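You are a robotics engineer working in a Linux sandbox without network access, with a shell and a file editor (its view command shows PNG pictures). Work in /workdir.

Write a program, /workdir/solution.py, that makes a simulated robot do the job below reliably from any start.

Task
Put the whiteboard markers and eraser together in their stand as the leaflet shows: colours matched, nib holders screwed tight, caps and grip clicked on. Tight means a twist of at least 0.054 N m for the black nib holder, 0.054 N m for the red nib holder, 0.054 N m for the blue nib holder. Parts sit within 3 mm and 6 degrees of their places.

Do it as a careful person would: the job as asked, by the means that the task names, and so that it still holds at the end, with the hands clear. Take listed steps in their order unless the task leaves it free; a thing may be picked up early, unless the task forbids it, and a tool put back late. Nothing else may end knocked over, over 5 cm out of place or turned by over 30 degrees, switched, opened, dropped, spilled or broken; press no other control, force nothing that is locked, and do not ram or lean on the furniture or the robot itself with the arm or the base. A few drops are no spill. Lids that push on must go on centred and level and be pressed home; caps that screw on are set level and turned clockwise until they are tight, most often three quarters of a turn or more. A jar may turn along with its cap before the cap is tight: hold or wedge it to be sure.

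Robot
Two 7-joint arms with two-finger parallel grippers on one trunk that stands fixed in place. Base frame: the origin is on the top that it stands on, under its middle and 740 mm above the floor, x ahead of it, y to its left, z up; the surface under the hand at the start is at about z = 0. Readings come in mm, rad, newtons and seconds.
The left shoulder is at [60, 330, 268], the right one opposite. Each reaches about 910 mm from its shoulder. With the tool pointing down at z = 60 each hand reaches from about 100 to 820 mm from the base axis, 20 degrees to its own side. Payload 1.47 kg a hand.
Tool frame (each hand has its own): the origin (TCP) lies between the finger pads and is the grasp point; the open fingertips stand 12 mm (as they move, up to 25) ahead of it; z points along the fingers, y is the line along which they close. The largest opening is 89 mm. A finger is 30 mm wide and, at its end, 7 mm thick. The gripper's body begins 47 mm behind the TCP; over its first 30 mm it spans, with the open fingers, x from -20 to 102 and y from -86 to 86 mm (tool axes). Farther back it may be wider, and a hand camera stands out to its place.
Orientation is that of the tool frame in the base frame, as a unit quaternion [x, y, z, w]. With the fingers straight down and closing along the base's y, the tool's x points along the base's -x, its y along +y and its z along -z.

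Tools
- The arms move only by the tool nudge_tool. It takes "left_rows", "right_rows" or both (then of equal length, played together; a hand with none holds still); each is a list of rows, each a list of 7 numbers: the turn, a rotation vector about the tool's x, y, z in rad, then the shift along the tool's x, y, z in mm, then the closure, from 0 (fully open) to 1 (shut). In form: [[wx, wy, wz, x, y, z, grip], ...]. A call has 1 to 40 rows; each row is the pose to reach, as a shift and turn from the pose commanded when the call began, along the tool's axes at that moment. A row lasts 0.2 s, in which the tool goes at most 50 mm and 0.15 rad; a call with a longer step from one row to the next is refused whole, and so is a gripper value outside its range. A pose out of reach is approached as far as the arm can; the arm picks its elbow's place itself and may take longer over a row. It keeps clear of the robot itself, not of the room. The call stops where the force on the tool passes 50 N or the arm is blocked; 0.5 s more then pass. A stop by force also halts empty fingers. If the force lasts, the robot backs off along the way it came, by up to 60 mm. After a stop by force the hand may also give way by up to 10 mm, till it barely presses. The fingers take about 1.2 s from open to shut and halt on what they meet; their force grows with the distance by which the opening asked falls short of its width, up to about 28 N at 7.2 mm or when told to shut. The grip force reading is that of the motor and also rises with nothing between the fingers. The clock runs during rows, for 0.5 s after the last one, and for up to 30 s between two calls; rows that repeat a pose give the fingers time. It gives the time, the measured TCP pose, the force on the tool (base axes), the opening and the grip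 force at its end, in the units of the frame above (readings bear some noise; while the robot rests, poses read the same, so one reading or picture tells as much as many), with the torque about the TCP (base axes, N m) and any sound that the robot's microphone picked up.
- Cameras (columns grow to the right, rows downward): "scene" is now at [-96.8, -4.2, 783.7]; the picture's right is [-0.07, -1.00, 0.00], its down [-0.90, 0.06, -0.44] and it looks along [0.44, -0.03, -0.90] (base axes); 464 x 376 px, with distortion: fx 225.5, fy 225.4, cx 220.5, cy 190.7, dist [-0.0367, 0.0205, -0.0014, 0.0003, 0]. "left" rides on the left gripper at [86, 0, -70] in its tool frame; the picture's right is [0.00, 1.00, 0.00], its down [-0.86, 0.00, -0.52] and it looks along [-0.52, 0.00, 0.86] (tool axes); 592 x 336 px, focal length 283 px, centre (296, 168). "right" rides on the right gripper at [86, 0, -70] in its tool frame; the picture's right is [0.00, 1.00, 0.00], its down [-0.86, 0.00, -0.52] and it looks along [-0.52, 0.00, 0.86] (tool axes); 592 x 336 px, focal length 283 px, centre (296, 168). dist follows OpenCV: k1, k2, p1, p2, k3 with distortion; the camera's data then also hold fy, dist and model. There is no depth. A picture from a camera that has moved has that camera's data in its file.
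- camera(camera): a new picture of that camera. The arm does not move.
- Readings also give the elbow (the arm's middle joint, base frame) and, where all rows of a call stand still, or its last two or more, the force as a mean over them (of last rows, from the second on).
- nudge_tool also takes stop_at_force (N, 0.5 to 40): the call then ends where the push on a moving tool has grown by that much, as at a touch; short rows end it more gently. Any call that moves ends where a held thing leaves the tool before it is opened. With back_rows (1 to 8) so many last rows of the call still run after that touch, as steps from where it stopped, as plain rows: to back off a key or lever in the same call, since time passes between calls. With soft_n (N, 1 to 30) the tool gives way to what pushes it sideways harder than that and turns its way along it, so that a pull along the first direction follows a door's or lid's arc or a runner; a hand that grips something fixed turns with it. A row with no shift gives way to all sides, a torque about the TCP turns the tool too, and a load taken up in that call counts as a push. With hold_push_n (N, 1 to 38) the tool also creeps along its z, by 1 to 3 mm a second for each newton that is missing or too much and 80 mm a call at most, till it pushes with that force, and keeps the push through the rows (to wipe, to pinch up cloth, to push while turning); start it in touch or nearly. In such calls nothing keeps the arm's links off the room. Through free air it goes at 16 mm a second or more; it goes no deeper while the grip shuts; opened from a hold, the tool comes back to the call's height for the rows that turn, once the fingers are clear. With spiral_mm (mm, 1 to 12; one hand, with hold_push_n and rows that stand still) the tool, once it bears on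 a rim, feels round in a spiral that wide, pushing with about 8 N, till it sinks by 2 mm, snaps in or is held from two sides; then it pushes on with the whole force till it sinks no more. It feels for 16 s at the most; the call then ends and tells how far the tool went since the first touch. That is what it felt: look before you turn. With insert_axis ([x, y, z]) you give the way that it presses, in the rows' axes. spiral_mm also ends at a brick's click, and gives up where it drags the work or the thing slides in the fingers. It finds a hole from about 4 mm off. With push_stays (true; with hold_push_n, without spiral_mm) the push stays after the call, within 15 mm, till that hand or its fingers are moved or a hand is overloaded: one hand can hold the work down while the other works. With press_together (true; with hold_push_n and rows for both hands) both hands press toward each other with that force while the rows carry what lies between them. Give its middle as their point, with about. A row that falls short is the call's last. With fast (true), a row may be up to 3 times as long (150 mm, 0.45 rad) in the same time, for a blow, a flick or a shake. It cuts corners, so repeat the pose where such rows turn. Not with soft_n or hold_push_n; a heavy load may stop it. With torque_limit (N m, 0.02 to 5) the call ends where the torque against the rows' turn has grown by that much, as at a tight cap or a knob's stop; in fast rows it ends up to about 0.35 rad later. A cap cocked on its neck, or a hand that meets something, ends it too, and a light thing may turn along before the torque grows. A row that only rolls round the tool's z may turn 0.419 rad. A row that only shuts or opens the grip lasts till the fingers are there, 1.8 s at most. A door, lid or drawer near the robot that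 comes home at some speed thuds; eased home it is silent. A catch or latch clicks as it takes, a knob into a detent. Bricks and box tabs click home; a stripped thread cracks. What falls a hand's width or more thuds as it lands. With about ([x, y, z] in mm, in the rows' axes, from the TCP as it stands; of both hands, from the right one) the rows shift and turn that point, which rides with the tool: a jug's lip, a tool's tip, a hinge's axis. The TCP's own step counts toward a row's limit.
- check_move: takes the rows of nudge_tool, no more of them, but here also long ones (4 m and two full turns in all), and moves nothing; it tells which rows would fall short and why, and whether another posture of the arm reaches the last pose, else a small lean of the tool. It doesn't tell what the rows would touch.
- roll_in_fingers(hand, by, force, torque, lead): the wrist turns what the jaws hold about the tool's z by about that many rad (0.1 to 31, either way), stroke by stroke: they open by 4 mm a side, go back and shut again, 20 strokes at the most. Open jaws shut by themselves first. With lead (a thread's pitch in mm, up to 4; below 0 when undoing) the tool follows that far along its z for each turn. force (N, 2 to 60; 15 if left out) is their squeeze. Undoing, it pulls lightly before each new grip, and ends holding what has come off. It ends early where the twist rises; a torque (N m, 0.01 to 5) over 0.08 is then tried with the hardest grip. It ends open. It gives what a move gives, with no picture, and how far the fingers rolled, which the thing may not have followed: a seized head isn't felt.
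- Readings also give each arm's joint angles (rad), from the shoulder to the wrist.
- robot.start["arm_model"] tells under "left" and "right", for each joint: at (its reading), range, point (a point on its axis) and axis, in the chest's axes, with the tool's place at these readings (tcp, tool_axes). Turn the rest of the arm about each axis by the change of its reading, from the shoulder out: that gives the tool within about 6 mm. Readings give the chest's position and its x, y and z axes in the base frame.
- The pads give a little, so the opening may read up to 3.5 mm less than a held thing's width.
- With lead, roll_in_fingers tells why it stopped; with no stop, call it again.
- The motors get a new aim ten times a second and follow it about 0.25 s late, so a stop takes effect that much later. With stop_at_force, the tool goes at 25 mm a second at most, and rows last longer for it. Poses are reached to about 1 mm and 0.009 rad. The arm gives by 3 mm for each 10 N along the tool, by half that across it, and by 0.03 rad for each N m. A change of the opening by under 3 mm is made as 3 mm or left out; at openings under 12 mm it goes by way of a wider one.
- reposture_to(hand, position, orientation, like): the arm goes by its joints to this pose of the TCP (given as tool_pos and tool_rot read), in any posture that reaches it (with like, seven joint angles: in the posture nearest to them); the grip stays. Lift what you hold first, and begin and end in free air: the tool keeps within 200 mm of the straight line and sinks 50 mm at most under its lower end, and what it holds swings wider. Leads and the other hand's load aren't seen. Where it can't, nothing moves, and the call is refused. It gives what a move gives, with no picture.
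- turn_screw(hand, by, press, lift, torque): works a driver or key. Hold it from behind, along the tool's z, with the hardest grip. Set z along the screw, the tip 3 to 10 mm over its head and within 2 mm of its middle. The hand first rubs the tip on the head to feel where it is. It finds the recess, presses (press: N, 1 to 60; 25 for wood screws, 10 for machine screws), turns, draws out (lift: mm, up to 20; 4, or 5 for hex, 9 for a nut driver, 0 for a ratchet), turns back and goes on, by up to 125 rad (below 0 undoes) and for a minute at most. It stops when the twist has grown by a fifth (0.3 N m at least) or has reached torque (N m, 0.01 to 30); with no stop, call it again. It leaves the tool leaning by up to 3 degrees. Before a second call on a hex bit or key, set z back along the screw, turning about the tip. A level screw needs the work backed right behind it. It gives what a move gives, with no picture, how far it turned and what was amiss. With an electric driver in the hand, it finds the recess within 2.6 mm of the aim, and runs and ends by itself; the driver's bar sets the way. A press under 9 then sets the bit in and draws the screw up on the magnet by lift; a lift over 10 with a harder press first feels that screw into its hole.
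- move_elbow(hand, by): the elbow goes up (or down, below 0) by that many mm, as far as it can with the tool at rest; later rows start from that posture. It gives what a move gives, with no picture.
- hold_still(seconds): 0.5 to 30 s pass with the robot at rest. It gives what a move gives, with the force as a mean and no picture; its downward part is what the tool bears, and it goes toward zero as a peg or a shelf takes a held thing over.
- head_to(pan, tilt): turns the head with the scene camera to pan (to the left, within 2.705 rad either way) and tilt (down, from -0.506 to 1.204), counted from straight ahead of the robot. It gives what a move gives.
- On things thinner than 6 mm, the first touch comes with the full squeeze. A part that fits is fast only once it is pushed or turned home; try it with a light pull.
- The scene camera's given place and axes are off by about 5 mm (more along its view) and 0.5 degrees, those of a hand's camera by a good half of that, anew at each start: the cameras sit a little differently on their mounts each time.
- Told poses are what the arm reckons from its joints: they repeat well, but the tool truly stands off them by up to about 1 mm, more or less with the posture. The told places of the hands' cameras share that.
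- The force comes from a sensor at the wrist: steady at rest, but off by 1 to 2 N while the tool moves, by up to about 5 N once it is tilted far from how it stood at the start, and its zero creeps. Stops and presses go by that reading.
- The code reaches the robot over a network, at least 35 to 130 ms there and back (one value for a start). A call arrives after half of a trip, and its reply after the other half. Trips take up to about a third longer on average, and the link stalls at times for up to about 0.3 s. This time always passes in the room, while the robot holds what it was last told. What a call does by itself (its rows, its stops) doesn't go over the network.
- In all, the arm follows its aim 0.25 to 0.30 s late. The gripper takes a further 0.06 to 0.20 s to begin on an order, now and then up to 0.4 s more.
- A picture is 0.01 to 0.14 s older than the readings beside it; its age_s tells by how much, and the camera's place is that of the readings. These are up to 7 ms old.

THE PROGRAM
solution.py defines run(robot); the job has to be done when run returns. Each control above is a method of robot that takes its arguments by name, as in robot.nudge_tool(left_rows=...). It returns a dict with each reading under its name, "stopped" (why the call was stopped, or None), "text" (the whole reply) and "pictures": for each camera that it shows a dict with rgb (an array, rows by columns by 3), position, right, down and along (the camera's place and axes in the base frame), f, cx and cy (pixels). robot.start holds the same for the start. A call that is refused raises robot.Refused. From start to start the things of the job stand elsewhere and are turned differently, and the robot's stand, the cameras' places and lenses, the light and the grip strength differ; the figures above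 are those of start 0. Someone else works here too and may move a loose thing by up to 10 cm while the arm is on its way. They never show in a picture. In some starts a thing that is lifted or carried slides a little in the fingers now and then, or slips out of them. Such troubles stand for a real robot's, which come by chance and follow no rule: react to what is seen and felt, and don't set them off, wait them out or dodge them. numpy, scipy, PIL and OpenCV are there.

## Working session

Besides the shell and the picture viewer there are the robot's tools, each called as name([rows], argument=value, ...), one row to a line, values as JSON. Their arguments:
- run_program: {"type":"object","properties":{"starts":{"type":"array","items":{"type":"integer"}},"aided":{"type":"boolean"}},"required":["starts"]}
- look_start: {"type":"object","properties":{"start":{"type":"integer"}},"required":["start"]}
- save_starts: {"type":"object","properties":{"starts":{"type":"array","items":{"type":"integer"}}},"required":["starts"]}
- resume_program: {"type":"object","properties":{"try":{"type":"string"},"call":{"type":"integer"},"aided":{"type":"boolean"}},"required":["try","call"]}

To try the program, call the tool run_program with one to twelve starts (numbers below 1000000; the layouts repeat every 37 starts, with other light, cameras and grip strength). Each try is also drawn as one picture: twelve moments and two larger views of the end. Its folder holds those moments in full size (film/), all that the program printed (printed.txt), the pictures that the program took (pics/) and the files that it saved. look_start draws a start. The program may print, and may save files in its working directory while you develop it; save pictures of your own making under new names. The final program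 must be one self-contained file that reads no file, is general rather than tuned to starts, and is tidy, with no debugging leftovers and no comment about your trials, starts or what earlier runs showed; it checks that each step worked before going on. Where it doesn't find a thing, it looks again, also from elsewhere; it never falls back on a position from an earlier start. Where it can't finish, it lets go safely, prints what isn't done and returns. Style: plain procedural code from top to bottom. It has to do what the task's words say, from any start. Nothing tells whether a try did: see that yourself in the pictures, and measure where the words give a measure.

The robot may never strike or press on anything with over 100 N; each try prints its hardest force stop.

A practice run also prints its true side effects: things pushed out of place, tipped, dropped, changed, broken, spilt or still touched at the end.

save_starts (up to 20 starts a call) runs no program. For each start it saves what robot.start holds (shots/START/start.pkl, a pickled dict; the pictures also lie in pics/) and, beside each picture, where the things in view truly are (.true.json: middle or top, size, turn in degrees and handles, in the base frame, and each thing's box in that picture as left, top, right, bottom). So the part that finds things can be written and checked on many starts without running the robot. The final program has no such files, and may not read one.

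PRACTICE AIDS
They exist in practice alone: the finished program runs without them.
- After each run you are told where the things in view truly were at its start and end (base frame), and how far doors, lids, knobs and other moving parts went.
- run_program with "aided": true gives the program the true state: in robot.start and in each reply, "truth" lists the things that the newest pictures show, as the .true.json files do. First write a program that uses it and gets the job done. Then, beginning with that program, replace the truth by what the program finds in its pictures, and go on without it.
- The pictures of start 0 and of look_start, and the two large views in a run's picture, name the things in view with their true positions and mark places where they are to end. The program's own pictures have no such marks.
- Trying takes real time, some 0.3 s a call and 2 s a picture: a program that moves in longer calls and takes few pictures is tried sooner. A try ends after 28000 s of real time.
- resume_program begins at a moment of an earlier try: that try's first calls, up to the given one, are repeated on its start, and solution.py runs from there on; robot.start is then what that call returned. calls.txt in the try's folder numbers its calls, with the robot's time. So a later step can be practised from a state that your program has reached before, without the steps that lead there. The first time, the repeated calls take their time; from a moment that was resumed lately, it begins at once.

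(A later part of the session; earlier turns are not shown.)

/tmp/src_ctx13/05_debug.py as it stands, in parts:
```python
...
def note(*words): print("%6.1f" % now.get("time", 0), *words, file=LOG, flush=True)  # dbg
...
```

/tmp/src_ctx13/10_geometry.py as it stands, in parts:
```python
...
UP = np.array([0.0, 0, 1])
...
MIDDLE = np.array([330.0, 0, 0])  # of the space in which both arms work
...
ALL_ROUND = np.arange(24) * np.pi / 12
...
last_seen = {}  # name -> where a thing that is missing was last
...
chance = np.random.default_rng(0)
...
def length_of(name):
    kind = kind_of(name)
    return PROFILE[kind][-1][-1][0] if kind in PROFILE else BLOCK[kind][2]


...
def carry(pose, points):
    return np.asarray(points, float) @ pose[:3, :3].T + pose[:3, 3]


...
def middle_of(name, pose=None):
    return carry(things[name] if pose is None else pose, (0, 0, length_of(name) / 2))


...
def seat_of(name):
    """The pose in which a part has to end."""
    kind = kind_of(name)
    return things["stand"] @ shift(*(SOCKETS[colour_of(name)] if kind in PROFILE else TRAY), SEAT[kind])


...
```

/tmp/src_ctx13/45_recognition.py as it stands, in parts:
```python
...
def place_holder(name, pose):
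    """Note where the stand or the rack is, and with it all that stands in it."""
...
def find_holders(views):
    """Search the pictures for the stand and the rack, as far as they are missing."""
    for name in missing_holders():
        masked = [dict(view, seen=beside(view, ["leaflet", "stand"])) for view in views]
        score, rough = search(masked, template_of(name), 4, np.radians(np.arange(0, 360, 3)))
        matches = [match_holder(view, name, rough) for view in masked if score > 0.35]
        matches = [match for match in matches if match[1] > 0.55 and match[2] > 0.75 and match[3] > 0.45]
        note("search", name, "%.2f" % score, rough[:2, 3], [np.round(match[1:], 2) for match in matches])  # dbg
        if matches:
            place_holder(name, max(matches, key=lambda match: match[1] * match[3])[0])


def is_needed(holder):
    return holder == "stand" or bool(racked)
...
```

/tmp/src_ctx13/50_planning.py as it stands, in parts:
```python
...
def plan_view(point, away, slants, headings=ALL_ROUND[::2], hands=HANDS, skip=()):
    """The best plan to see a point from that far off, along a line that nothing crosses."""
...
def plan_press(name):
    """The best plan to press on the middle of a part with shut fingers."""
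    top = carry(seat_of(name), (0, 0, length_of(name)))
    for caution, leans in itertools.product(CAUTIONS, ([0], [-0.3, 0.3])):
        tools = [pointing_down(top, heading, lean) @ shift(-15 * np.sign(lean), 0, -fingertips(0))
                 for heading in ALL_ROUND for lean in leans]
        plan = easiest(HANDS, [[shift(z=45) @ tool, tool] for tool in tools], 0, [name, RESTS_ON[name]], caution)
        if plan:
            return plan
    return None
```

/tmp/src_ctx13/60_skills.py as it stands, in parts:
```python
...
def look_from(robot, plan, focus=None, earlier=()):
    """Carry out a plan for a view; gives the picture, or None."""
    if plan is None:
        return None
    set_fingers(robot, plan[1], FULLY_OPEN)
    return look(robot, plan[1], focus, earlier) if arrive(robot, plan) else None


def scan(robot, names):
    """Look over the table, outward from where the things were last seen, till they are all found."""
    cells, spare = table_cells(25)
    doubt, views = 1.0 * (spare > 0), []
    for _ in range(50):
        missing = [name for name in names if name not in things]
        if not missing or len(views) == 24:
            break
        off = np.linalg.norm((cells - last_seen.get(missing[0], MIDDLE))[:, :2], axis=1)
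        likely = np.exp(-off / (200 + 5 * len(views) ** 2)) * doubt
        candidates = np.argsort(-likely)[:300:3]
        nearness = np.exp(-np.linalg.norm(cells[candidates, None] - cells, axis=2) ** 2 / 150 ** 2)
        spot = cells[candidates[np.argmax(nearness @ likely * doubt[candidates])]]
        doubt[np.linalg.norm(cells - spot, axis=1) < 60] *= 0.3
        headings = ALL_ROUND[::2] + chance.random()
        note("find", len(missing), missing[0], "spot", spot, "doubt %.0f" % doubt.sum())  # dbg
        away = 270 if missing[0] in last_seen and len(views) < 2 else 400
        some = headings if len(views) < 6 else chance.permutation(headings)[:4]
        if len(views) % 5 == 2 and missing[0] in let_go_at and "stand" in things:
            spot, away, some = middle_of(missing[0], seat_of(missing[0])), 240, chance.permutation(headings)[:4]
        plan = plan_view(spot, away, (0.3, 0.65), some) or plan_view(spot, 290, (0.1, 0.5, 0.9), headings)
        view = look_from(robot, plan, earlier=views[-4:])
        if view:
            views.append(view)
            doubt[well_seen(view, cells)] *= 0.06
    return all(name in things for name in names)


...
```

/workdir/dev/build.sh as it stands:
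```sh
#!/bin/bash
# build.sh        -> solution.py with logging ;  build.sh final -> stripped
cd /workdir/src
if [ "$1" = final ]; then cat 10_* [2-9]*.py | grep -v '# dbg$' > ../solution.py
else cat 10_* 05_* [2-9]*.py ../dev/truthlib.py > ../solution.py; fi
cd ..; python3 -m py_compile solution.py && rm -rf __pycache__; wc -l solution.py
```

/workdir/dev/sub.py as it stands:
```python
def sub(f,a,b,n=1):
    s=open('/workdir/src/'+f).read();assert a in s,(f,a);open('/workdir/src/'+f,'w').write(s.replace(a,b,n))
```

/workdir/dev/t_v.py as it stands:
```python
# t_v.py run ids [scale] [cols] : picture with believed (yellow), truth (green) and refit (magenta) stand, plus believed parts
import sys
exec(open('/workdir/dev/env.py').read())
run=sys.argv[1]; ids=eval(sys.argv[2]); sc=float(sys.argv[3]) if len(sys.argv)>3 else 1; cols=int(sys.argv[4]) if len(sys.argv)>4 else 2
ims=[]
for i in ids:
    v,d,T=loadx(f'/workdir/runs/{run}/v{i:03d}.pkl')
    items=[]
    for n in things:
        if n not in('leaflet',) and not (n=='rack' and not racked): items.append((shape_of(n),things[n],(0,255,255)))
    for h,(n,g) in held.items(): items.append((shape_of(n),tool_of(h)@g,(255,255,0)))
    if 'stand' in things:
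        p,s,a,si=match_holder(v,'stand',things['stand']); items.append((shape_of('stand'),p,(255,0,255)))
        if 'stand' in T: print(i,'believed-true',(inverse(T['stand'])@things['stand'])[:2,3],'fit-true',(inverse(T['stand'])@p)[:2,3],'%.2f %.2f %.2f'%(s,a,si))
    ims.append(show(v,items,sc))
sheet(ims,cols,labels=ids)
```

```bash
cd /workdir; python3 dev/t_v.py 057_start771 "[2,4,5,7]" 1 2 >/dev/null 2>&1; grep -n "def search" -A32 src/40_vision.py
```

```text
297:def search(views, template, step, headings, inset=0.0):
298-    """The place and heading on the table where a template's points (colour, x, y, z, weight) match best."""
299-    pad = int(max(np.hypot(x, y) for _, x, y, _, _ in template) / step) + 2
300-    pose, half = room["table"]
301-    corners = carry(pose, box((-half[0], half[0]), (-half[1], half[1]), [0]))
302-    xs, ys = (np.arange(corners[:, i].min() - pad * step, corners[:, i].max() + pad * step, step) for i in (0, 1))
303-    grid = np.stack(np.meshgrid(xs, ys, [0.0], indexing="ij"), -1)[:, :, 0]
304-    evidence = {}
305-    for height in {z for _, _, _, z, _ in template}:
306-        pixels = [project(view, grid + height * UP) for view in views]
307-        sights = [sample(view["seen"], spots) / np.linalg.norm(grid - view["pose"][:3, 3], axis=2) ** 2 * 1e6
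308-                  for view, spots in zip(views, pixels)]
309-        for colour in {hue for hue, _, _, z, _ in template if z == height}:
310-            total = sum((2 * sample(view["maps"][colour], spots) - 1) * sight for view, spots, sight in zip(views, pixels, sights))
311-            evidence[colour, height] = (total / (sum(sights) + 0.05)).astype(np.float32)
312-    inner = grid[pad:-pad, pad:-pad]
313-    allowed, best = over_table(inner, inset), (-np.inf, None)
314-    for heading in headings:
315-        score = np.zeros(inner.shape[:2], np.float32)
316-        for colour, x, y, z, weight in template:
317-            i, j = np.round(rotation_z(heading)[:2, :2] @ (x, y) / step).astype(int) + pad
318-            score += weight * evidence[colour, z][i:i + score.shape[0], j:j + score.shape[1]]
319-        score[~allowed] = -np.inf
320-        if score.max() > best[0]:
321-            best = score.max(), frame(inner.reshape(-1, 3)[score.argmax()]) @ spin(heading)
322-    return best[0] / sum(abs(point[4]) for point in template), best[1]
323-
324-
325-def find_table(views):
326-    xs = np.arange(-1300, 1301, 8.0)
327-    grid = np.stack(np.meshgrid(xs + 300, xs, [0.0], indexing="ij"), -1)[:, :, 0]
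328-    wood, hidden = np.zeros(grid.shape[:2], bool), np.hypot(grid[..., 0], grid[..., 1]) < 1000
329-    for view in views:
```

View /workdir/view/a.png

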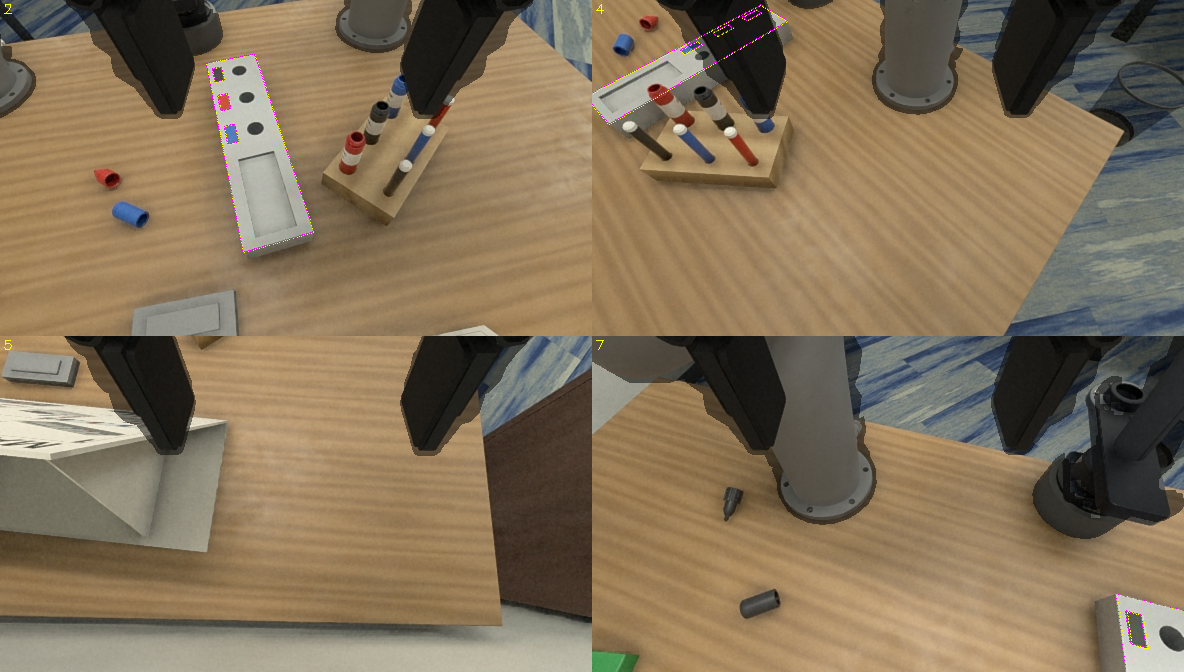

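```bash
cd /workdir; sed -n 100,135p src/10_geometry.py; cat > /tmp/e.py <<'E'
exec(open('/workdir/dev/sub.py').read())
sub('45_recognition.py','''            place_holder(name, max(matches, key=lambda match: match[1] * match[3])[0])
''','''            place_holder(name, max(matches, key=lambda match: match[1] * match[3])[0])
        elif score > 0.5:
            glimpsed[name] = rough[:3, 3] + 40 * UP
''')
sub('60_skills.py','''    for _ in range(50):
        missing = [name for name in names if name not in things]
        if not missing or len(views) == 24:
            break
        off = np.linalg.norm((cells - last_seen.get(missing[0], MIDDLE))[:, :2], axis=1)
''','''    for attempt in range(50):
        sought = next((name for name in names if name not in things), None)
        if not sought or len(views) == 24:
            break
        off = np.linalg.norm((cells - last_seen.get(sought, MIDDLE))[:, :2], axis=1)
''')
sub('60_skills.py','''        note("find", len(missing), missing[0], "spot", spot, "doubt %.0f" % doubt.sum())  # dbg
        away = 270 if missing[0] in last_seen and len(views) < 2 else 400
        some = headings if len(views) < 6 else chance.permutation(headings)[:4]
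        if len(views) % 5 == 2 and missing[0] in let_go_at and "stand" in things:
            spot, away, some = middle_of(missing[0], seat_of(missing[0])), 240, chance.permutation(headings)[:4]
''','''        away = 270 if sought in last_seen and len(views) < 2 else 400
        some = headings if len(views) < 6 else chance.permutation(headings)[:4]
        if attempt % 5 == 2 and sought in let_go_at and "stand" in things:  # it may have dropped on its seat
            spot, away, some = seated_top_of(sought), 240, chance.permutation(headings)[:4]
        elif attempt % 2 and sought in glimpsed:
            spot, away = glimpsed.pop(sought), 300
        note("find", sought, "spot", spot, "doubt %.0f" % doubt.sum())  # dbg
''')
sub('60_skills.py','''        top = carry(seat_of(name), (0, 0, length_of(name)))
        view = look_from(robot, plan_view(top, 210, slants, ALL_ROUND[::2] + chance.random()))''','''        view = look_from(robot, plan_view(seated_top_of(name), 210, slants, ALL_ROUND[::2] + chance.random()))''')
sub('50_planning.py','''    top = carry(seat_of(name), (0, 0, length_of(name)))
    for caution, leans''','''    top = seated_top_of(name)
    for caution, leans''')
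E
python3 /tmp/e.py; grep -n "def seat_of" -A14 src/10_geometry.py
```

```text
LYING_GRASPS = ((0.0, np.pi, 0.62), (0.2, np.pi, 0.45), (0.6, np.pi, 0.25), (0.8, 0, -0.9), (1.0, np.pi, 0),
                (1.2, 0, -0.65), (2.0, 0, -0.35))

# ------------------------------------------------------------------------- what the program knows

now = {}      # the latest readings
opening = {}  # hand -> the opening that was last asked of it
held = {}     # hand -> (name of the part, its pose in the tool frame)
girth = {}    # hand -> the opening at which it gripped that part
things = {}   # name -> pose
room = {}     # table (outline) and wall (solid)
trust = {}    # name -> how good the sighting of a loose part was, from 0 to 1
last_seen = {}  # name -> where a thing that is missing was last
let_go_at = {}  # part -> where its middle was when it last left the fingers
seated = []   # the parts that have been put in their seats
done = []     # the parts that are fast in their seats
oriented = {}  # cap or block -> how clearly its lower end was told from the upper one
sounds = []   # what was heard since the last part was taken
shunned = []  # the plans that the arms could not carry out
slots = {}    # part -> its place in the rack
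racked = []   # the parts that still stand in the rack
tints = {}    # slot of the rack -> the sum of the colours that were seen in it
taken_upright = set()  # the parts that stood on end when they were last taken
mounting = {}  # camera -> correction of its told pose
calibration = dict.fromkeys(HANDS, 0.5)  # hand -> the share of the fingers' outline that bore this correction out
balance = {}  # camera -> colour gains
chance = np.random.default_rng(0)


def kind_of(name):
    return name.split(" ", 1)[1] if name.startswith(COLOURS) else name


def colour_of(name):
    return {"pad": "plain", "grip": "green"}.get(name, name.split(" ")[0])

246:def seat_of(name):
247-    """The pose in which a part has to end."""
248-    kind = kind_of(name)
249-    return things["stand"] @ shift(*(SOCKETS[colour_of(name)] if kind in PROFILE else TRAY), SEAT[kind])
250-
251-
252-def waiting_pose_of(name):
253-    """The pose of a part that is seated, but not yet screwed or pressed."""
254-    return shift(z=RESTS_HIGH.get(kind_of(name), 0)) @ seat_of(name)
255-
256-
257-def slot_of(name):
258-    return things["rack"] @ shift(*slots[name], RACK_FLOOR)
259-
260-
```

```bash
cd /workdir; cat > /tmp/e.py <<'E'
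exec(open('/workdir/dev/sub.py').read())
sub('10_geometry.py','''let_go_at = {}  # part ->''','''glimpsed = {}  # stand or rack -> where a picture seemed to show it
let_go_at = {}  # part ->''')
sub('10_geometry.py','''def waiting_pose_of(name):''','''def seated_top_of(name):
    return carry(seat_of(name), (0, 0, length_of(name)))


def waiting_pose_of(name):''')
E
python3 /tmp/e.py; dev/build.sh; python3 -m pyflakes solution.py 2>&1 | head; python3 -c "print([(s,s%37) for s in (776,779,780,785,788,789,791,792,793,796,800,802)])"
```

```text
2350 solution.py
python3.13: No module named pyflakes
[(776, 36), (779, 2), (780, 3), (785, 8), (788, 11), (789, 12), (791, 14), (792, 15), (793, 16), (796, 19), (800, 23), (802, 25)]
```

run_program(starts=[776,779,780,785,788,789,791,792,793,796,800,802], aided=true)

```text
start 776: the program ran to its end; ended at 1221 s after 782 calls; force stops 0; side effects: none; picture: runs/058_start776/film.png
truly, at the start (base frame, mm): marker stand middle [225.0, 100.0, 18.0], turned -90.0 degrees; black marker barrel middle [316.0, 362.0, 48.0], turned -69.0 degrees; black ink cartridge middle [388.0, 331.0, 49.0], turned -69.0 degrees; red marker barrel middle [336.0, 311.0, 48.0], turned -69.0 degrees; blue ink cartridge middle [368.0, 383.0, 49.0], turned -69.0 degrees; felt pad middle [342.0, 88.0, 9.0], turned -33.0 degrees; black nib holder middle [337.0, -48.0, 9.0], turned -14.0 degrees; black marker cap middle [53.0, -208.0, 11.0], turned -9.0 degrees; red nib holder middle [266.0, -283.0, 9.0], turned -135.0 degrees; red marker cap middle [140.0, 22.0, 11.0], turned 63.0 degrees; blue nib holder middle [323.0, -227.0, 9.0], turned -57.0 degrees; blue marker cap middle [310.0, -167.0, 11.0], turned 57.0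 degrees; eraser grip middle [508.0, -129.0, 10.0], turned 128.0 degrees; leaflet middle [550.0, 272.0, 133.0], turned -88.0 degrees; refill rack middle [342.0, 372.0, 15.0], turned -69.0 degrees
truly, at the end (base frame, mm): marker stand middle [221.0, 100.0, 18.0], turned -90.0 degrees; black marker barrel middle [229.0, 220.0, 51.0], turned 109.0 degrees; red marker barrel middle [229.0, 162.0, 51.0], turned -178.0 degrees; blue marker barrel middle [229.0, 104.0, 51.0], turned 39.0 degrees; felt pad middle [222.0, 13.0, 40.0], turned -90.0 degrees; black nib holder middle [229.0, 220.0, 110.0], turned 113.0 degrees; black marker cap middle [229.0, 220.0, 123.0], turned -1.0 degrees; red nib holder middle [229.0, 162.0, 110.0], turned 131.0 degrees; red marker cap middle [229.0, 162.0, 123.0], turned 179.0 degrees; blue nib holder middle [229.0, 104.0, 110.0], turned 172.0 degrees; blue marker cap middle [229.0, 104.0, 123.0], turned -135.0 degrees; eraser grip middle [222.0, 13.0, 55.0], turned 90.0 degrees
The markers and the eraser are together in their stand.

start 779: the program ran to its end; ended at 1149 s after 748 calls; force stops 0; side effects: none; picture: runs/058_start779/film.png
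truly, at the start (base frame, mm): marker stand middle [262.0, 80.0, 18.0], turned -87.0 degrees; black marker barrel middle [245.0, 365.0, 48.0], turned -107.0 degrees; black ink cartridge middle [283.0, 297.0, 49.0], turned -107.0 degrees; red marker barrel middle [229.0, 313.0, 48.0], turned -107.0 degrees; red ink cartridge middle [314.0, 402.0, 49.0], turned -107.0 degrees; blue marker barrel middle [261.0, 418.0, 48.0], turned -107.0 degrees; blue ink cartridge middle [299.0, 350.0, 49.0], turned -107.0 degrees; felt pad middle [411.0, 86.0, 9.0], turned -159.0 degrees; black nib holder middle [204.0, -290.0, 9.0], turned -76.0 degrees; black marker cap middle [195.0, -205.0, 11.0], turned -133.0 degrees; red nib holder middle [261.0, -196.0, 9.0], turned 86.0 degrees; red marker cap middle [273.0, -307.0, 11.0], turned -6.0 degrees; blue nib holder middle [343.0, -353.0, 9.0], turned -92.0 degrees; eraser grip middle [413.0, -55.0, 10.0], turned 1.0 degrees; leaflet middle [604.0, -14.0, 133.0], turned -86.0 degrees; refill rack middle [272.0, 357.0, 15.0], turned -107.0 degrees
truly, at the end (base frame, mm): marker stand middle [262.0, 80.0, 18.0], turned -87.0 degrees; black marker barrel middle [263.0, 200.0, 51.0], turned 77.0 degrees; red marker barrel middle [267.0, 142.0, 51.0], turned 83.0 degrees; blue marker barrel middle [269.0, 84.0, 51.0], turned 35.0 degrees; felt pad middle [267.0, -7.0, 40.0], turned -87.0 degrees; black marker cap middle [263.0, 200.0, 123.0], turned -166.0 degrees; red marker cap middle [267.0, 142.0, 123.0], turned -15.0 degrees; blue nib holder middle [269.0, 84.0, 110.0], turned 170.0 degrees; blue marker cap middle [269.0, 84.0, 123.0], turned 30.0 degrees; eraser grip middle [267.0, -7.0, 55.0], turned -87.0 degrees
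The markers and the eraser are together in their stand.

start 780: the program ran to its end; ended at 1224 s after 817 calls; force stops 0; side effects: none; picture: runs/058_start780/film.png
truly, at the start (base frame, mm): marker stand middle [247.0, 171.0, 18.0], turned -17.0 degrees; black marker barrel middle [225.0, 400.0, 48.0], turned -76.0 degrees; black ink cartridge middle [293.0, 360.0, 49.0], turned -76.0 degrees; red marker barrel middle [238.0, 347.0, 48.0], turned -76.0 degrees; red ink cartridge middle [267.0, 467.0, 49.0], turned -76.0 degrees; blue marker barrel middle [212.0, 454.0, 48.0], turned -76.0 degrees; blue ink cartridge middle [280.0, 413.0, 49.0], turned -76.0 degrees; felt pad middle [321.0, -64.0, 9.0], turned -31.0 degrees; black nib holder middle [397.0, -274.0, 9.0], turned 85.0 degrees; black marker cap middle [152.0, 57.0, 11.0], turned 30.0 degrees; red nib holder middle [37.0, -100.0, 9.0], turned 127.0 degrees; red marker cap middle [383.0, -155.0, 11.0], turned -43.0 degrees; blue nib holder middle [266.0, 49.0, 9.0], turned -51.0 degrees; blue marker cap middle [428.0, -28.0, 11.0], turned 16.0 degrees; eraser grip middle [282.0, -224.0, 10.0], turned 138.0 degrees; leaflet middle [589.0, 151.0, 133.0], turned -90.0 degrees
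truly, at the end (base frame, mm): marker stand middle [248.0, 168.0, 18.0], turned -16.0 degrees; black marker barrel middle [135.0, 209.0, 51.0], turned -137.0 degrees; red marker barrel middle [191.0, 193.0, 51.0], turned 94.0 degrees; blue marker barrel middle [246.0, 177.0, 51.0], turned 108.0 degrees; felt pad middle [333.0, 145.0, 40.0], turned 164.0 degrees; black marker cap middle [135.0, 209.0, 123.0], turned -20.0 degrees; red marker cap middle [191.0, 193.0, 123.0], turned -31.0 degrees; blue marker cap middle [246.0, 177.0, 123.0], turned -46.0 degrees; eraser grip middle [333.0, 145.0, 55.0], turned 164.0 degrees
The markers and the eraser are together in their stand.

start 785: the program ran to its end; ended at 1308 s after 865 calls; force stops 0; side effects: none; picture: runs/058_start785/film.png
truly, at the start (base frame, mm): marker stand middle [458.0, -174.0, 18.0], turned -172.0 degrees; black marker barrel middle [182.0, 310.0, 48.0], turned -65.0 degrees; black ink cartridge middle [257.0, 284.0, 49.0], turned -65.0 degrees; red marker barrel middle [206.0, 261.0, 48.0], turned -65.0 degrees; red ink cartridge middle [210.0, 384.0, 49.0], turned -65.0 degrees; blue marker barrel middle [159.0, 360.0, 48.0], turned -65.0 degrees; blue ink cartridge middle [233.0, 334.0, 49.0], turned -65.0 degrees; felt pad middle [376.0, 86.0, 9.0], turned 21.0 degrees; black nib holder middle [165.0, -281.0, 9.0], turned 75.0 degrees; black marker cap middle [80.0, -177.0, 11.0], turned 26.0 degrees; red nib holder middle [211.0, 47.0, 9.0], turned -176.0 degrees; red marker cap middle [199.0, -18.0, 11.0], turned 114.0 degrees; blue nib holder middle [2.0, -85.0, 9.0], turned 142.0 degrees; blue marker cap middle [131.0, 168.0, 11.0], turned -109.0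 degrees; eraser grip middle [304.0, -303.0, 10.0], turned -11.0 degrees; leaflet middle [582.0, 139.0, 133.0], turned -89.0 degrees
truly, at the end (base frame, mm): marker stand middle [455.0, -177.0, 18.0], turned -173.0 degrees; black marker barrel middle [575.0, -171.0, 51.0], turned 68.0 degrees; red marker barrel middle [518.0, -178.0, 51.0], turned 30.0 degrees; blue marker barrel middle [460.0, -184.0, 51.0], turned -61.0 degrees; felt pad middle [367.0, -187.0, 40.0], turned -174.0 degrees; black marker cap middle [575.0, -171.0, 123.0], turned -150.0 degrees; red marker cap middle [518.0, -178.0, 123.0], turned -171.0 degrees; blue nib holder middle [460.0, -184.0, 110.0], turned 119.0 degrees; blue marker cap middle [460.0, -184.0, 123.0], turned 115.0 degrees; eraser grip middle [367.0, -187.0, 55.0], turned 6.0 degrees
The markers and the eraser are together in their stand.

start 788: the program ran to its end; ended at 1130 s after 711 calls; force stops 0; side effects: none; picture: runs/058_start788/film.png
truly, at the start (base frame, mm): marker stand middle [137.0, 77.0, 18.0], turned 81.0 degrees; black marker barrel middle [302.0, 337.0, 48.0], turned -69.0 degrees; black ink cartridge middle [374.0, 306.0, 49.0], turned -69.0 degrees; red marker barrel middle [322.0, 286.0, 48.0], turned -69.0 degrees; red ink cartridge middle [335.0, 409.0, 49.0], turned -69.0 degrees; blue marker barrel middle [283.0, 389.0, 48.0], turned -69.0 degrees; blue ink cartridge middle [355.0, 357.0, 49.0], turned -69.0 degrees; felt pad middle [370.0, 67.0, 9.0], turned -5.0 degrees; black nib holder middle [284.0, -158.0, 9.0], turned -48.0 degrees; black marker cap middle [302.0, -58.0, 11.0], turned 150.0 degrees; red nib holder middle [402.0, -88.0, 9.0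], turned -110.0 degrees; red marker cap middle [401.0, -186.0, 11.0], turned 87.0 degrees; blue nib holder middle [58.0, -148.0, 9.0], turned -49.0 degrees; blue marker cap middle [265.0, 105.0, 11.0], turned -151.0 degrees; eraser grip middle [155.0, -250.0, 10.0], turned 173.0 degrees; leaflet middle [608.0, 204.0, 133.0], turned -81.0 degrees
truly, at the end (base frame, mm): marker stand middle [137.0, 78.0, 18.0], turned 81.0 degrees; black marker barrel middle [110.0, -39.0, 51.0], turned 137.0 degrees; red marker barrel middle [119.0, 18.0, 51.0], turned 85.0 degrees; blue marker barrel middle [129.0, 76.0, 51.0], turned -104.0 degrees; felt pad middle [150.0, 165.0, 40.0], turned 81.0 degrees; black marker cap middle [110.0, -39.0, 123.0], turned -3.0 degrees; red marker cap middle [119.0, 18.0, 123.0], turned -11.0 degrees; blue marker cap middle [129.0, 76.0, 123.0], turned -11.0 degrees; eraser grip middle [150.0, 165.0, 55.0], turned 81.0 degrees
The markers and the eraser are together in their stand.

start 789: the program ran to its end; ended at 1133 s after 746 calls; force stops 0; side effects: none; picture: runs/058_start789/film.png
truly, at the start (base frame, mm): marker stand middle [260.0, 248.0, 18.0], turned -89.0 degrees; black marker barrel middle [144.0, 538.0, 48.0], turned -87.0 degrees; black ink cartridge middle [202.0, 486.0, 49.0], turned -87.0 degrees; red marker barrel middle [146.0, 483.0, 48.0], turned -87.0 degrees; red ink cartridge middle [197.0, 596.0, 49.0], turned -87.0 degrees; blue marker barrel middle [141.0, 593.0, 48.0], turned -87.0 degrees; blue ink cartridge middle [200.0, 541.0, 49.0], turned -87.0 degrees; felt pad middle [436.0, -21.0, 9.0], turned 99.0 degrees; black nib holder middle [438.0, 169.0, 9.0],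 turned 78.0 degrees; black marker cap middle [265.0, 26.0, 11.0], turned 63.0 degrees; red nib holder middle [357.0, 228.0, 9.0], turned -87.0 degrees; red marker cap middle [430.0, 87.0, 11.0], turned -116.0 degrees; blue nib holder middle [171.0, -86.0, 9.0], turned -90.0 degrees; blue marker cap middle [346.0, 372.0, 11.0], turned 64.0 degrees; eraser grip middle [72.0, 170.0, 10.0], turned -64.0 degrees; refill rack middle [172.0, 540.0, 15.0], turned -87.0 degrees
truly, at the end (base frame, mm): marker stand middle [260.0, 248.0, 18.0], turned -89.0 degrees; black marker barrel middle [265.0, 368.0, 51.0], turned 77.0 degrees; red marker barrel middle [267.0, 310.0, 51.0], turned -8.0 degrees; blue marker barrel middle [268.0, 252.0, 51.0], turned -50.0 degrees; felt pad middle [262.0, 159.0, 40.0], turned -89.0 degrees; black marker cap middle [265.0, 368.0, 123.0], turned 70.0 degrees; red nib holder middle [267.0, 310.0, 110.0], turned 83.0 degrees; red marker cap middle [267.0, 310.0, 123.0], turned -86.0 degrees; blue nib holder middle [268.0, 252.0, 110.0], turned 71.0 degrees; blue marker cap middle [268.0, 252.0, 123.0], turned -44.0 degrees; eraser grip middle [262.0, 159.0, 55.0], turned -89.0 degrees
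The markers and the eraser are together in their stand.

start 791: the program ran to its end; ended at 1021 s after 682 calls; force stops 0; side effects: none; picture: runs/058_start791/film.png
truly, at the start (base frame, mm): marker stand middle [275.0, 50.0, 18.0], turned -90.0 degrees; black marker barrel middle [365.0, 273.0, 48.0], turned -92.0 degrees; black ink cartridge middle [419.0, 216.0, 49.0], turned -92.0 degrees; red marker barrel middle [363.0, 218.0, 48.0], turned -92.0 degrees; red ink cartridge middle [423.0, 326.0, 49.0], turned -92.0 degrees; blue marker barrel middle [367.0, 328.0, 48.0], turned -92.0 degrees; blue ink cartridge middle [421.0, 271.0, 49.0], turned -92.0 degrees; felt pad middle [78.0, -157.0, 9.0], turned -30.0 degrees; black nib holder middle [235.0, -183.0, 9.0], turned -152.0 degrees; black marker cap middle [202.0, 49.0, 11.0], turned 178.0 degrees; red nib holder middle [422.0, 63.0, 9.0], turned 152.0 degrees; red marker cap middle [352.0, -113.0, 11.0], turned -93.0 degrees; blue nib holder middle [358.0, -382.0, 9.0], turned -41.0 degrees; blue marker cap middle [433.0, -204.0, 11.0], turned -133.0 degrees; eraser grip middle [126.0, -44.0, 10.0], turned 88.0 degrees; leaflet middle [627.0, -20.0, 133.0], turned -80.0 degrees
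truly, at the end (base frame, mm): marker stand middle [275.0, 44.0, 18.0], turned -90.0 degrees; black marker barrel middle [283.0, 164.0, 51.0], turned 129.0 degrees; red marker barrel middle [283.0, 106.0, 51.0], turned 100.0 degrees; blue marker barrel middle [283.0, 48.0, 51.0], turned 31.0 degrees; felt pad middle [275.0, -43.0, 40.0], turned 90.0 degrees; black marker cap middle [283.0, 164.0, 123.0], turned -167.0 degrees; red marker cap middle [283.0, 106.0, 123.0], turned -24.0 degrees; blue nib holder middle [283.0, 48.0, 110.0], turned 160.0 degrees; blue marker cap middle [283.0, 48.0, 123.0], turned -22.0 degrees; eraser grip middle [275.0, -43.0, 55.0], turned 90.0 degrees
The markers and the eraser are together in their stand.

start 792: the program ran to its end; ended at 1119 s after 699 calls; force stops 0; side effects: none; picture: runs/058_start792/film.png
truly, at the start (base frame, mm): marker stand middle [270.0, 80.0, 18.0], turned -88.0 degrees; black ink cartridge middle [283.0, 337.0, 49.0], turned -90.0 degrees; blue ink cartridge middle [283.0, 392.0, 49.0], turned -90.0 degrees; felt pad middle [373.0, 173.0, 9.0], turned 114.0 degrees; black nib holder middle [124.0, 21.0, 9.0], turned 144.0 degrees; black marker cap middle [281.0, -215.0, 11.0], turned 156.0 degrees; red nib holder middle [408.0, -167.0, 9.0], turned -104.0 degrees; red marker cap middle [453.0, -56.0, 11.0], turned 102.0 degrees; blue nib holder middle [384.0, -27.0, 9.0], turned -63.0 degrees; blue marker cap middle [176.0, -268.0, 11.0], turned 41.0 degrees; eraser grip middle [203.0, -177.0, 10.0], turned 108.0 degrees; refill rack middle [255.0, 392.0, 15.0], turned -90.0 degrees; leaflet middle [600.0, 227.0, 133.0], turned -99.0 degrees
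truly, at the end (base frame, mm): marker stand middle [270.0, 79.0, 18.0], turned -88.0 degrees; black marker barrel middle [272.0, 199.0, 51.0], turned 74.0 degrees; red marker barrel middle [275.0, 141.0, 51.0], turned 93.0 degrees; blue marker barrel middle [277.0, 83.0, 51.0], turned -26.0 degrees; felt pad middle [273.0, -9.0, 40.0], turned 92.0 degrees; black nib holder middle [272.0, 199.0, 110.0], turned 154.0 degrees; black marker cap middle [272.0, 199.0, 123.0], turned -157.0 degrees; red nib holder middle [275.0, 141.0, 110.0], turned 180.0 degrees; red marker cap middle [275.0, 141.0, 123.0], turned 180.0 degrees; blue nib holder middle [277.0, 83.0, 110.0], turned 158.0 degrees; blue marker cap middle [277.0, 83.0, 123.0], turned -159.0 degrees; eraser grip middle [273.0, -9.0, 55.0], turned 92.0 degrees
The markers and the eraser are together in their stand.

start 793: the program ran to its end; ended at 2809 s after 1075 calls; force stops 0; side effects: none; picture: runs/058_start793/film.png
truly, at the start (base frame, mm): marker stand middle [192.0, -29.0, 18.0], turned 133.0 degrees; black marker barrel middle [385.0, 165.0, 48.0], turned -82.0 degrees; black ink cartridge middle [449.0, 119.0, 49.0], turned -82.0 degrees; red marker barrel middle [393.0, 111.0, 48.0], turned -82.0 degrees; red ink cartridge middle [433.0, 228.0, 49.0], turned -82.0 degrees; blue marker barrel middle [377.0, 220.0, 48.0], turned -82.0 degrees; blue ink cartridge middle [441.0, 174.0, 49.0], turned -82.0 degrees; felt pad middle [432.0, -143.0, 9.0], turned 69.0 degrees; black marker cap middle [382.0, -271.0, 11.0], turned 101.0 degrees; red nib holder middle [251.0, -411.0, 9.0], turned -70.0 degrees; red marker cap middle [449.0, -259.0, 11.0], turned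 179.0 degrees; blue nib holder middle [302.0, -262.0, 9.0], turned 118.0 degrees; blue marker cap middle [293.0, -351.0, 11.0], turned -173.0 degrees; eraser grip middle [372.0, -477.0, 10.0], turned 42.0 degrees; leaflet middle [599.0, 55.0, 133.0], turned -88.0 degrees; refill rack middle [413.0, 170.0, 15.0], turned -82.0 degrees
truly, at the end (base frame, mm): marker stand middle [188.0, -26.0, 18.0], turned 133.0 degrees; black marker barrel middle [265.0, -119.0, 51.0], turned 92.0 degrees; red marker barrel middle [225.0, -77.0, 51.0], turned 91.0 degrees; blue marker barrel middle [185.0, -35.0, 51.0], turned 77.0 degrees; felt pad middle [380.0, -10.0, 9.0], turned -8.0 degrees; black marker cap middle [265.0, -119.0, 123.0], turned 108.0 degrees; red nib holder middle [225.0, -77.0, 110.0], turned -35.0 degrees; red marker cap middle [225.0, -77.0, 123.0], turned 131.0 degrees; blue nib holder middle [185.0, -35.0, 110.0], turned -141.0 degrees; blue marker cap middle [185.0, -35.0, 123.0], turned 11.0 degrees; eraser grip middle [372.0, -477.0, 10.0], turned 42.0 degrees
Not done: pad, grip

start 796: the program ran to its end; ended at 1180 s after 754 calls; force stops 0; side effects: none; picture: runs/058_start796/film.png
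truly, at the start (base frame, mm): marker stand middle [264.0, -157.0, 18.0], turned -90.0 degrees; black marker barrel middle [364.0, 155.0, 48.0], turned -102.0 degrees; black ink cartridge middle [407.0, 90.0, 49.0], turned -102.0 degrees; red marker barrel middle [353.0, 101.0, 48.0], turned -102.0 degrees; red ink cartridge middle [430.0, 197.0, 49.0], turned -102.0 degrees; blue marker barrel middle [376.0, 209.0, 48.0], turned -102.0 degrees; blue ink cartridge middle [419.0, 143.0, 49.0], turned -102.0 degrees; felt pad middle [398.0, -167.0, 9.0], turned 3.0 degrees; black nib holder middle [361.0, -248.0, 9.0], turned -166.0 degrees; black marker cap middle [225.0, -350.0, 11.0], turned 38.0 degrees; red nib holder middle [155.0, -78.0, 9.0], turned 117.0 degrees; red marker cap middle [404.0, -331.0, 11.0], turned 65.0 degrees; blue marker cap middle [186.0, -189.0, 11.0], turned 99.0 degrees; eraser grip middle [298.0, -458.0, 10.0], turned 104.0 degrees; leaflet middle [587.0, -20.0, 133.0], turned -94.0 degrees; refill rack middle [391.0, 149.0, 15.0], turned -102.0 degrees
truly, at the end (base frame, mm): marker stand middle [260.0, -153.0, 18.0], turned -88.0 degrees; black marker barrel middle [265.0, -33.0, 51.0], turned 37.0 degrees; red marker barrel middle [266.0, -91.0, 51.0], turned 75.0 degrees; blue marker barrel middle [268.0, -149.0, 51.0], turned 28.0 degrees; felt pad middle [262.0, -241.0, 40.0], turned -88.0 degrees; black marker cap middle [265.0, -33.0, 123.0], turned -42.0 degrees; red nib holder middle [266.0, -91.0, 110.0], turned 172.0 degrees; red marker cap middle [266.0, -91.0, 123.0], turned 161.0 degrees; blue nib holder middle [268.0, -149.0, 110.0], turned 155.0 degrees; blue marker cap middle [268.0, -149.0, 123.0], turned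 171.0 degrees; eraser grip middle [262.0, -241.0, 55.0], turned 92.0 degrees
The markers and the eraser are together in their stand.

start 800: the program ran to its end; ended at 1136 s after 745 calls; force stops 0; side effects: none; picture: runs/058_start800/film.png
truly, at the start (base frame, mm): marker stand middle [282.0, -115.0, 18.0], turned -96.0 degrees; black marker barrel middle [381.0, 156.0, 48.0], turned -106.0 degrees; black ink cartridge middle [419.0, 88.0, 49.0], turned -106.0 degrees; red marker barrel middle [365.0, 103.0, 48.0], turned -106.0 degrees; red ink cartridge middle [450.0, 194.0, 49.0], turned -106.0 degrees; blue marker barrel middle [396.0, 209.0, 48.0], turned -106.0 degrees; blue ink cartridge middle [434.0, 141.0, 49.0], turned -106.0 degrees; felt pad middle [435.0, -266.0, 9.0], turned -101.0 degrees; black nib holder middle [501.0, -473.0, 9.0], turned 120.0 degrees; black marker cap middle [74.0, -525.0, 11.0], turned -113.0 degrees; red nib holder middle [148.0, -214.0, 9.0], turned -82.0 degrees; red marker cap middle [290.0, -473.0, 11.0], turned -175.0 degrees; blue nib holder middle [221.0, -373.0, 9.0], turned -133.0 degrees; blue marker cap middle [270.0, -423.0, 11.0], turned -100.0 degrees; eraser grip middle [423.0, -402.0, 10.0], turned -4.0 degrees; leaflet middle [610.0, -178.0, 133.0], turned -94.0 degrees
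truly, at the end (base frame, mm): marker stand middle [281.0, -114.0, 18.0], turned -95.0 degrees; black marker barrel middle [299.0, 5.0, 51.0], turned 53.0 degrees; red marker barrel middle [294.0, -53.0, 51.0], turned 60.0 degrees; blue marker barrel middle [289.0, -110.0, 51.0], turned 58.0 degrees; felt pad middle [274.0, -201.0, 40.0], turned -95.0 degrees; black nib holder middle [299.0, 5.0, 110.0], turned 163.0 degrees; black marker cap middle [299.0, 5.0, 123.0], turned 2.0 degrees; red nib holder middle [294.0, -53.0, 110.0], turned -172.0 degrees; red marker cap middle [294.0, -53.0, 123.0], turned 145.0 degrees; blue marker cap middle [289.0, -110.0, 123.0], turned -169.0 degrees; eraser grip middle [274.0, -201.0, 55.0], turned -95.0 degrees
The markers and the eraser are together in their stand.

start 802: the program ran to its end; ended at 1079 s after 718 calls; force stops 0; side effects: none; picture: runs/058_start802/film.png
truly, at the start (base frame, mm): marker stand middle [275.0, 250.0, 18.0], turned -90.0 degrees; black marker barrel middle [170.0, 509.0, 48.0], turned -96.0 degrees; black ink cartridge middle [220.0, 448.0, 49.0], turned -96.0 degrees; red marker barrel middle [165.0, 454.0, 48.0], turned -96.0 degrees; red ink cartridge middle [231.0, 558.0, 49.0], turned -96.0 degrees; blue marker barrel middle [175.0, 563.0, 48.0], turned -96.0 degrees; blue ink cartridge middle [226.0, 503.0, 49.0], turned -96.0 degrees; felt pad middle [440.0, 270.0, 9.0], turned -66.0 degrees; black nib holder middle [244.0, -37.0, 9.0], turned 167.0 degrees; black marker cap middle [151.0, -53.0, 11.0], turned 143.0 degrees; red nib holder middle [167.0, 115.0, 9.0], turned -39.0 degrees; red marker cap middle [145.0, 175.0, 11.0], turned 148.0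 degrees; blue nib holder middle [389.0, 148.0, 9.0], turned 34.0 degrees; blue marker cap middle [439.0, 6.0, 11.0], turned 143.0 degrees; eraser grip middle [353.0, 28.0, 10.0], turned 56.0 degrees; leaflet middle [630.0, 334.0, 133.0], turned -86.0 degrees
truly, at the end (base frame, mm): marker stand middle [272.0, 248.0, 18.0], turned -89.0 degrees; black marker barrel middle [278.0, 368.0, 51.0], turned 81.0 degrees; red marker barrel middle [279.0, 310.0, 51.0], turned 84.0 degrees; blue marker barrel middle [280.0, 252.0, 51.0], turned 46.0 degrees; felt pad middle [273.0, 159.0, 40.0], turned -89.0 degrees; black nib holder middle [278.0, 368.0, 110.0], turned 144.0 degrees; black marker cap middle [278.0, 368.0, 123.0], turned 91.0 degrees; red nib holder middle [279.0, 310.0, 110.0], turned 134.0 degrees; red marker cap middle [279.0, 310.0, 123.0], turned -141.0 degrees; blue nib holder middle [280.0, 252.0, 110.0], turned 90.0 degrees; blue marker cap middle [280.0, 252.0, 123.0], turned -55.0 degrees; eraser grip middle [273.0, 159.0, 55.0], turned -89.0 degrees
The markers and the eraser are together in their stand.
```

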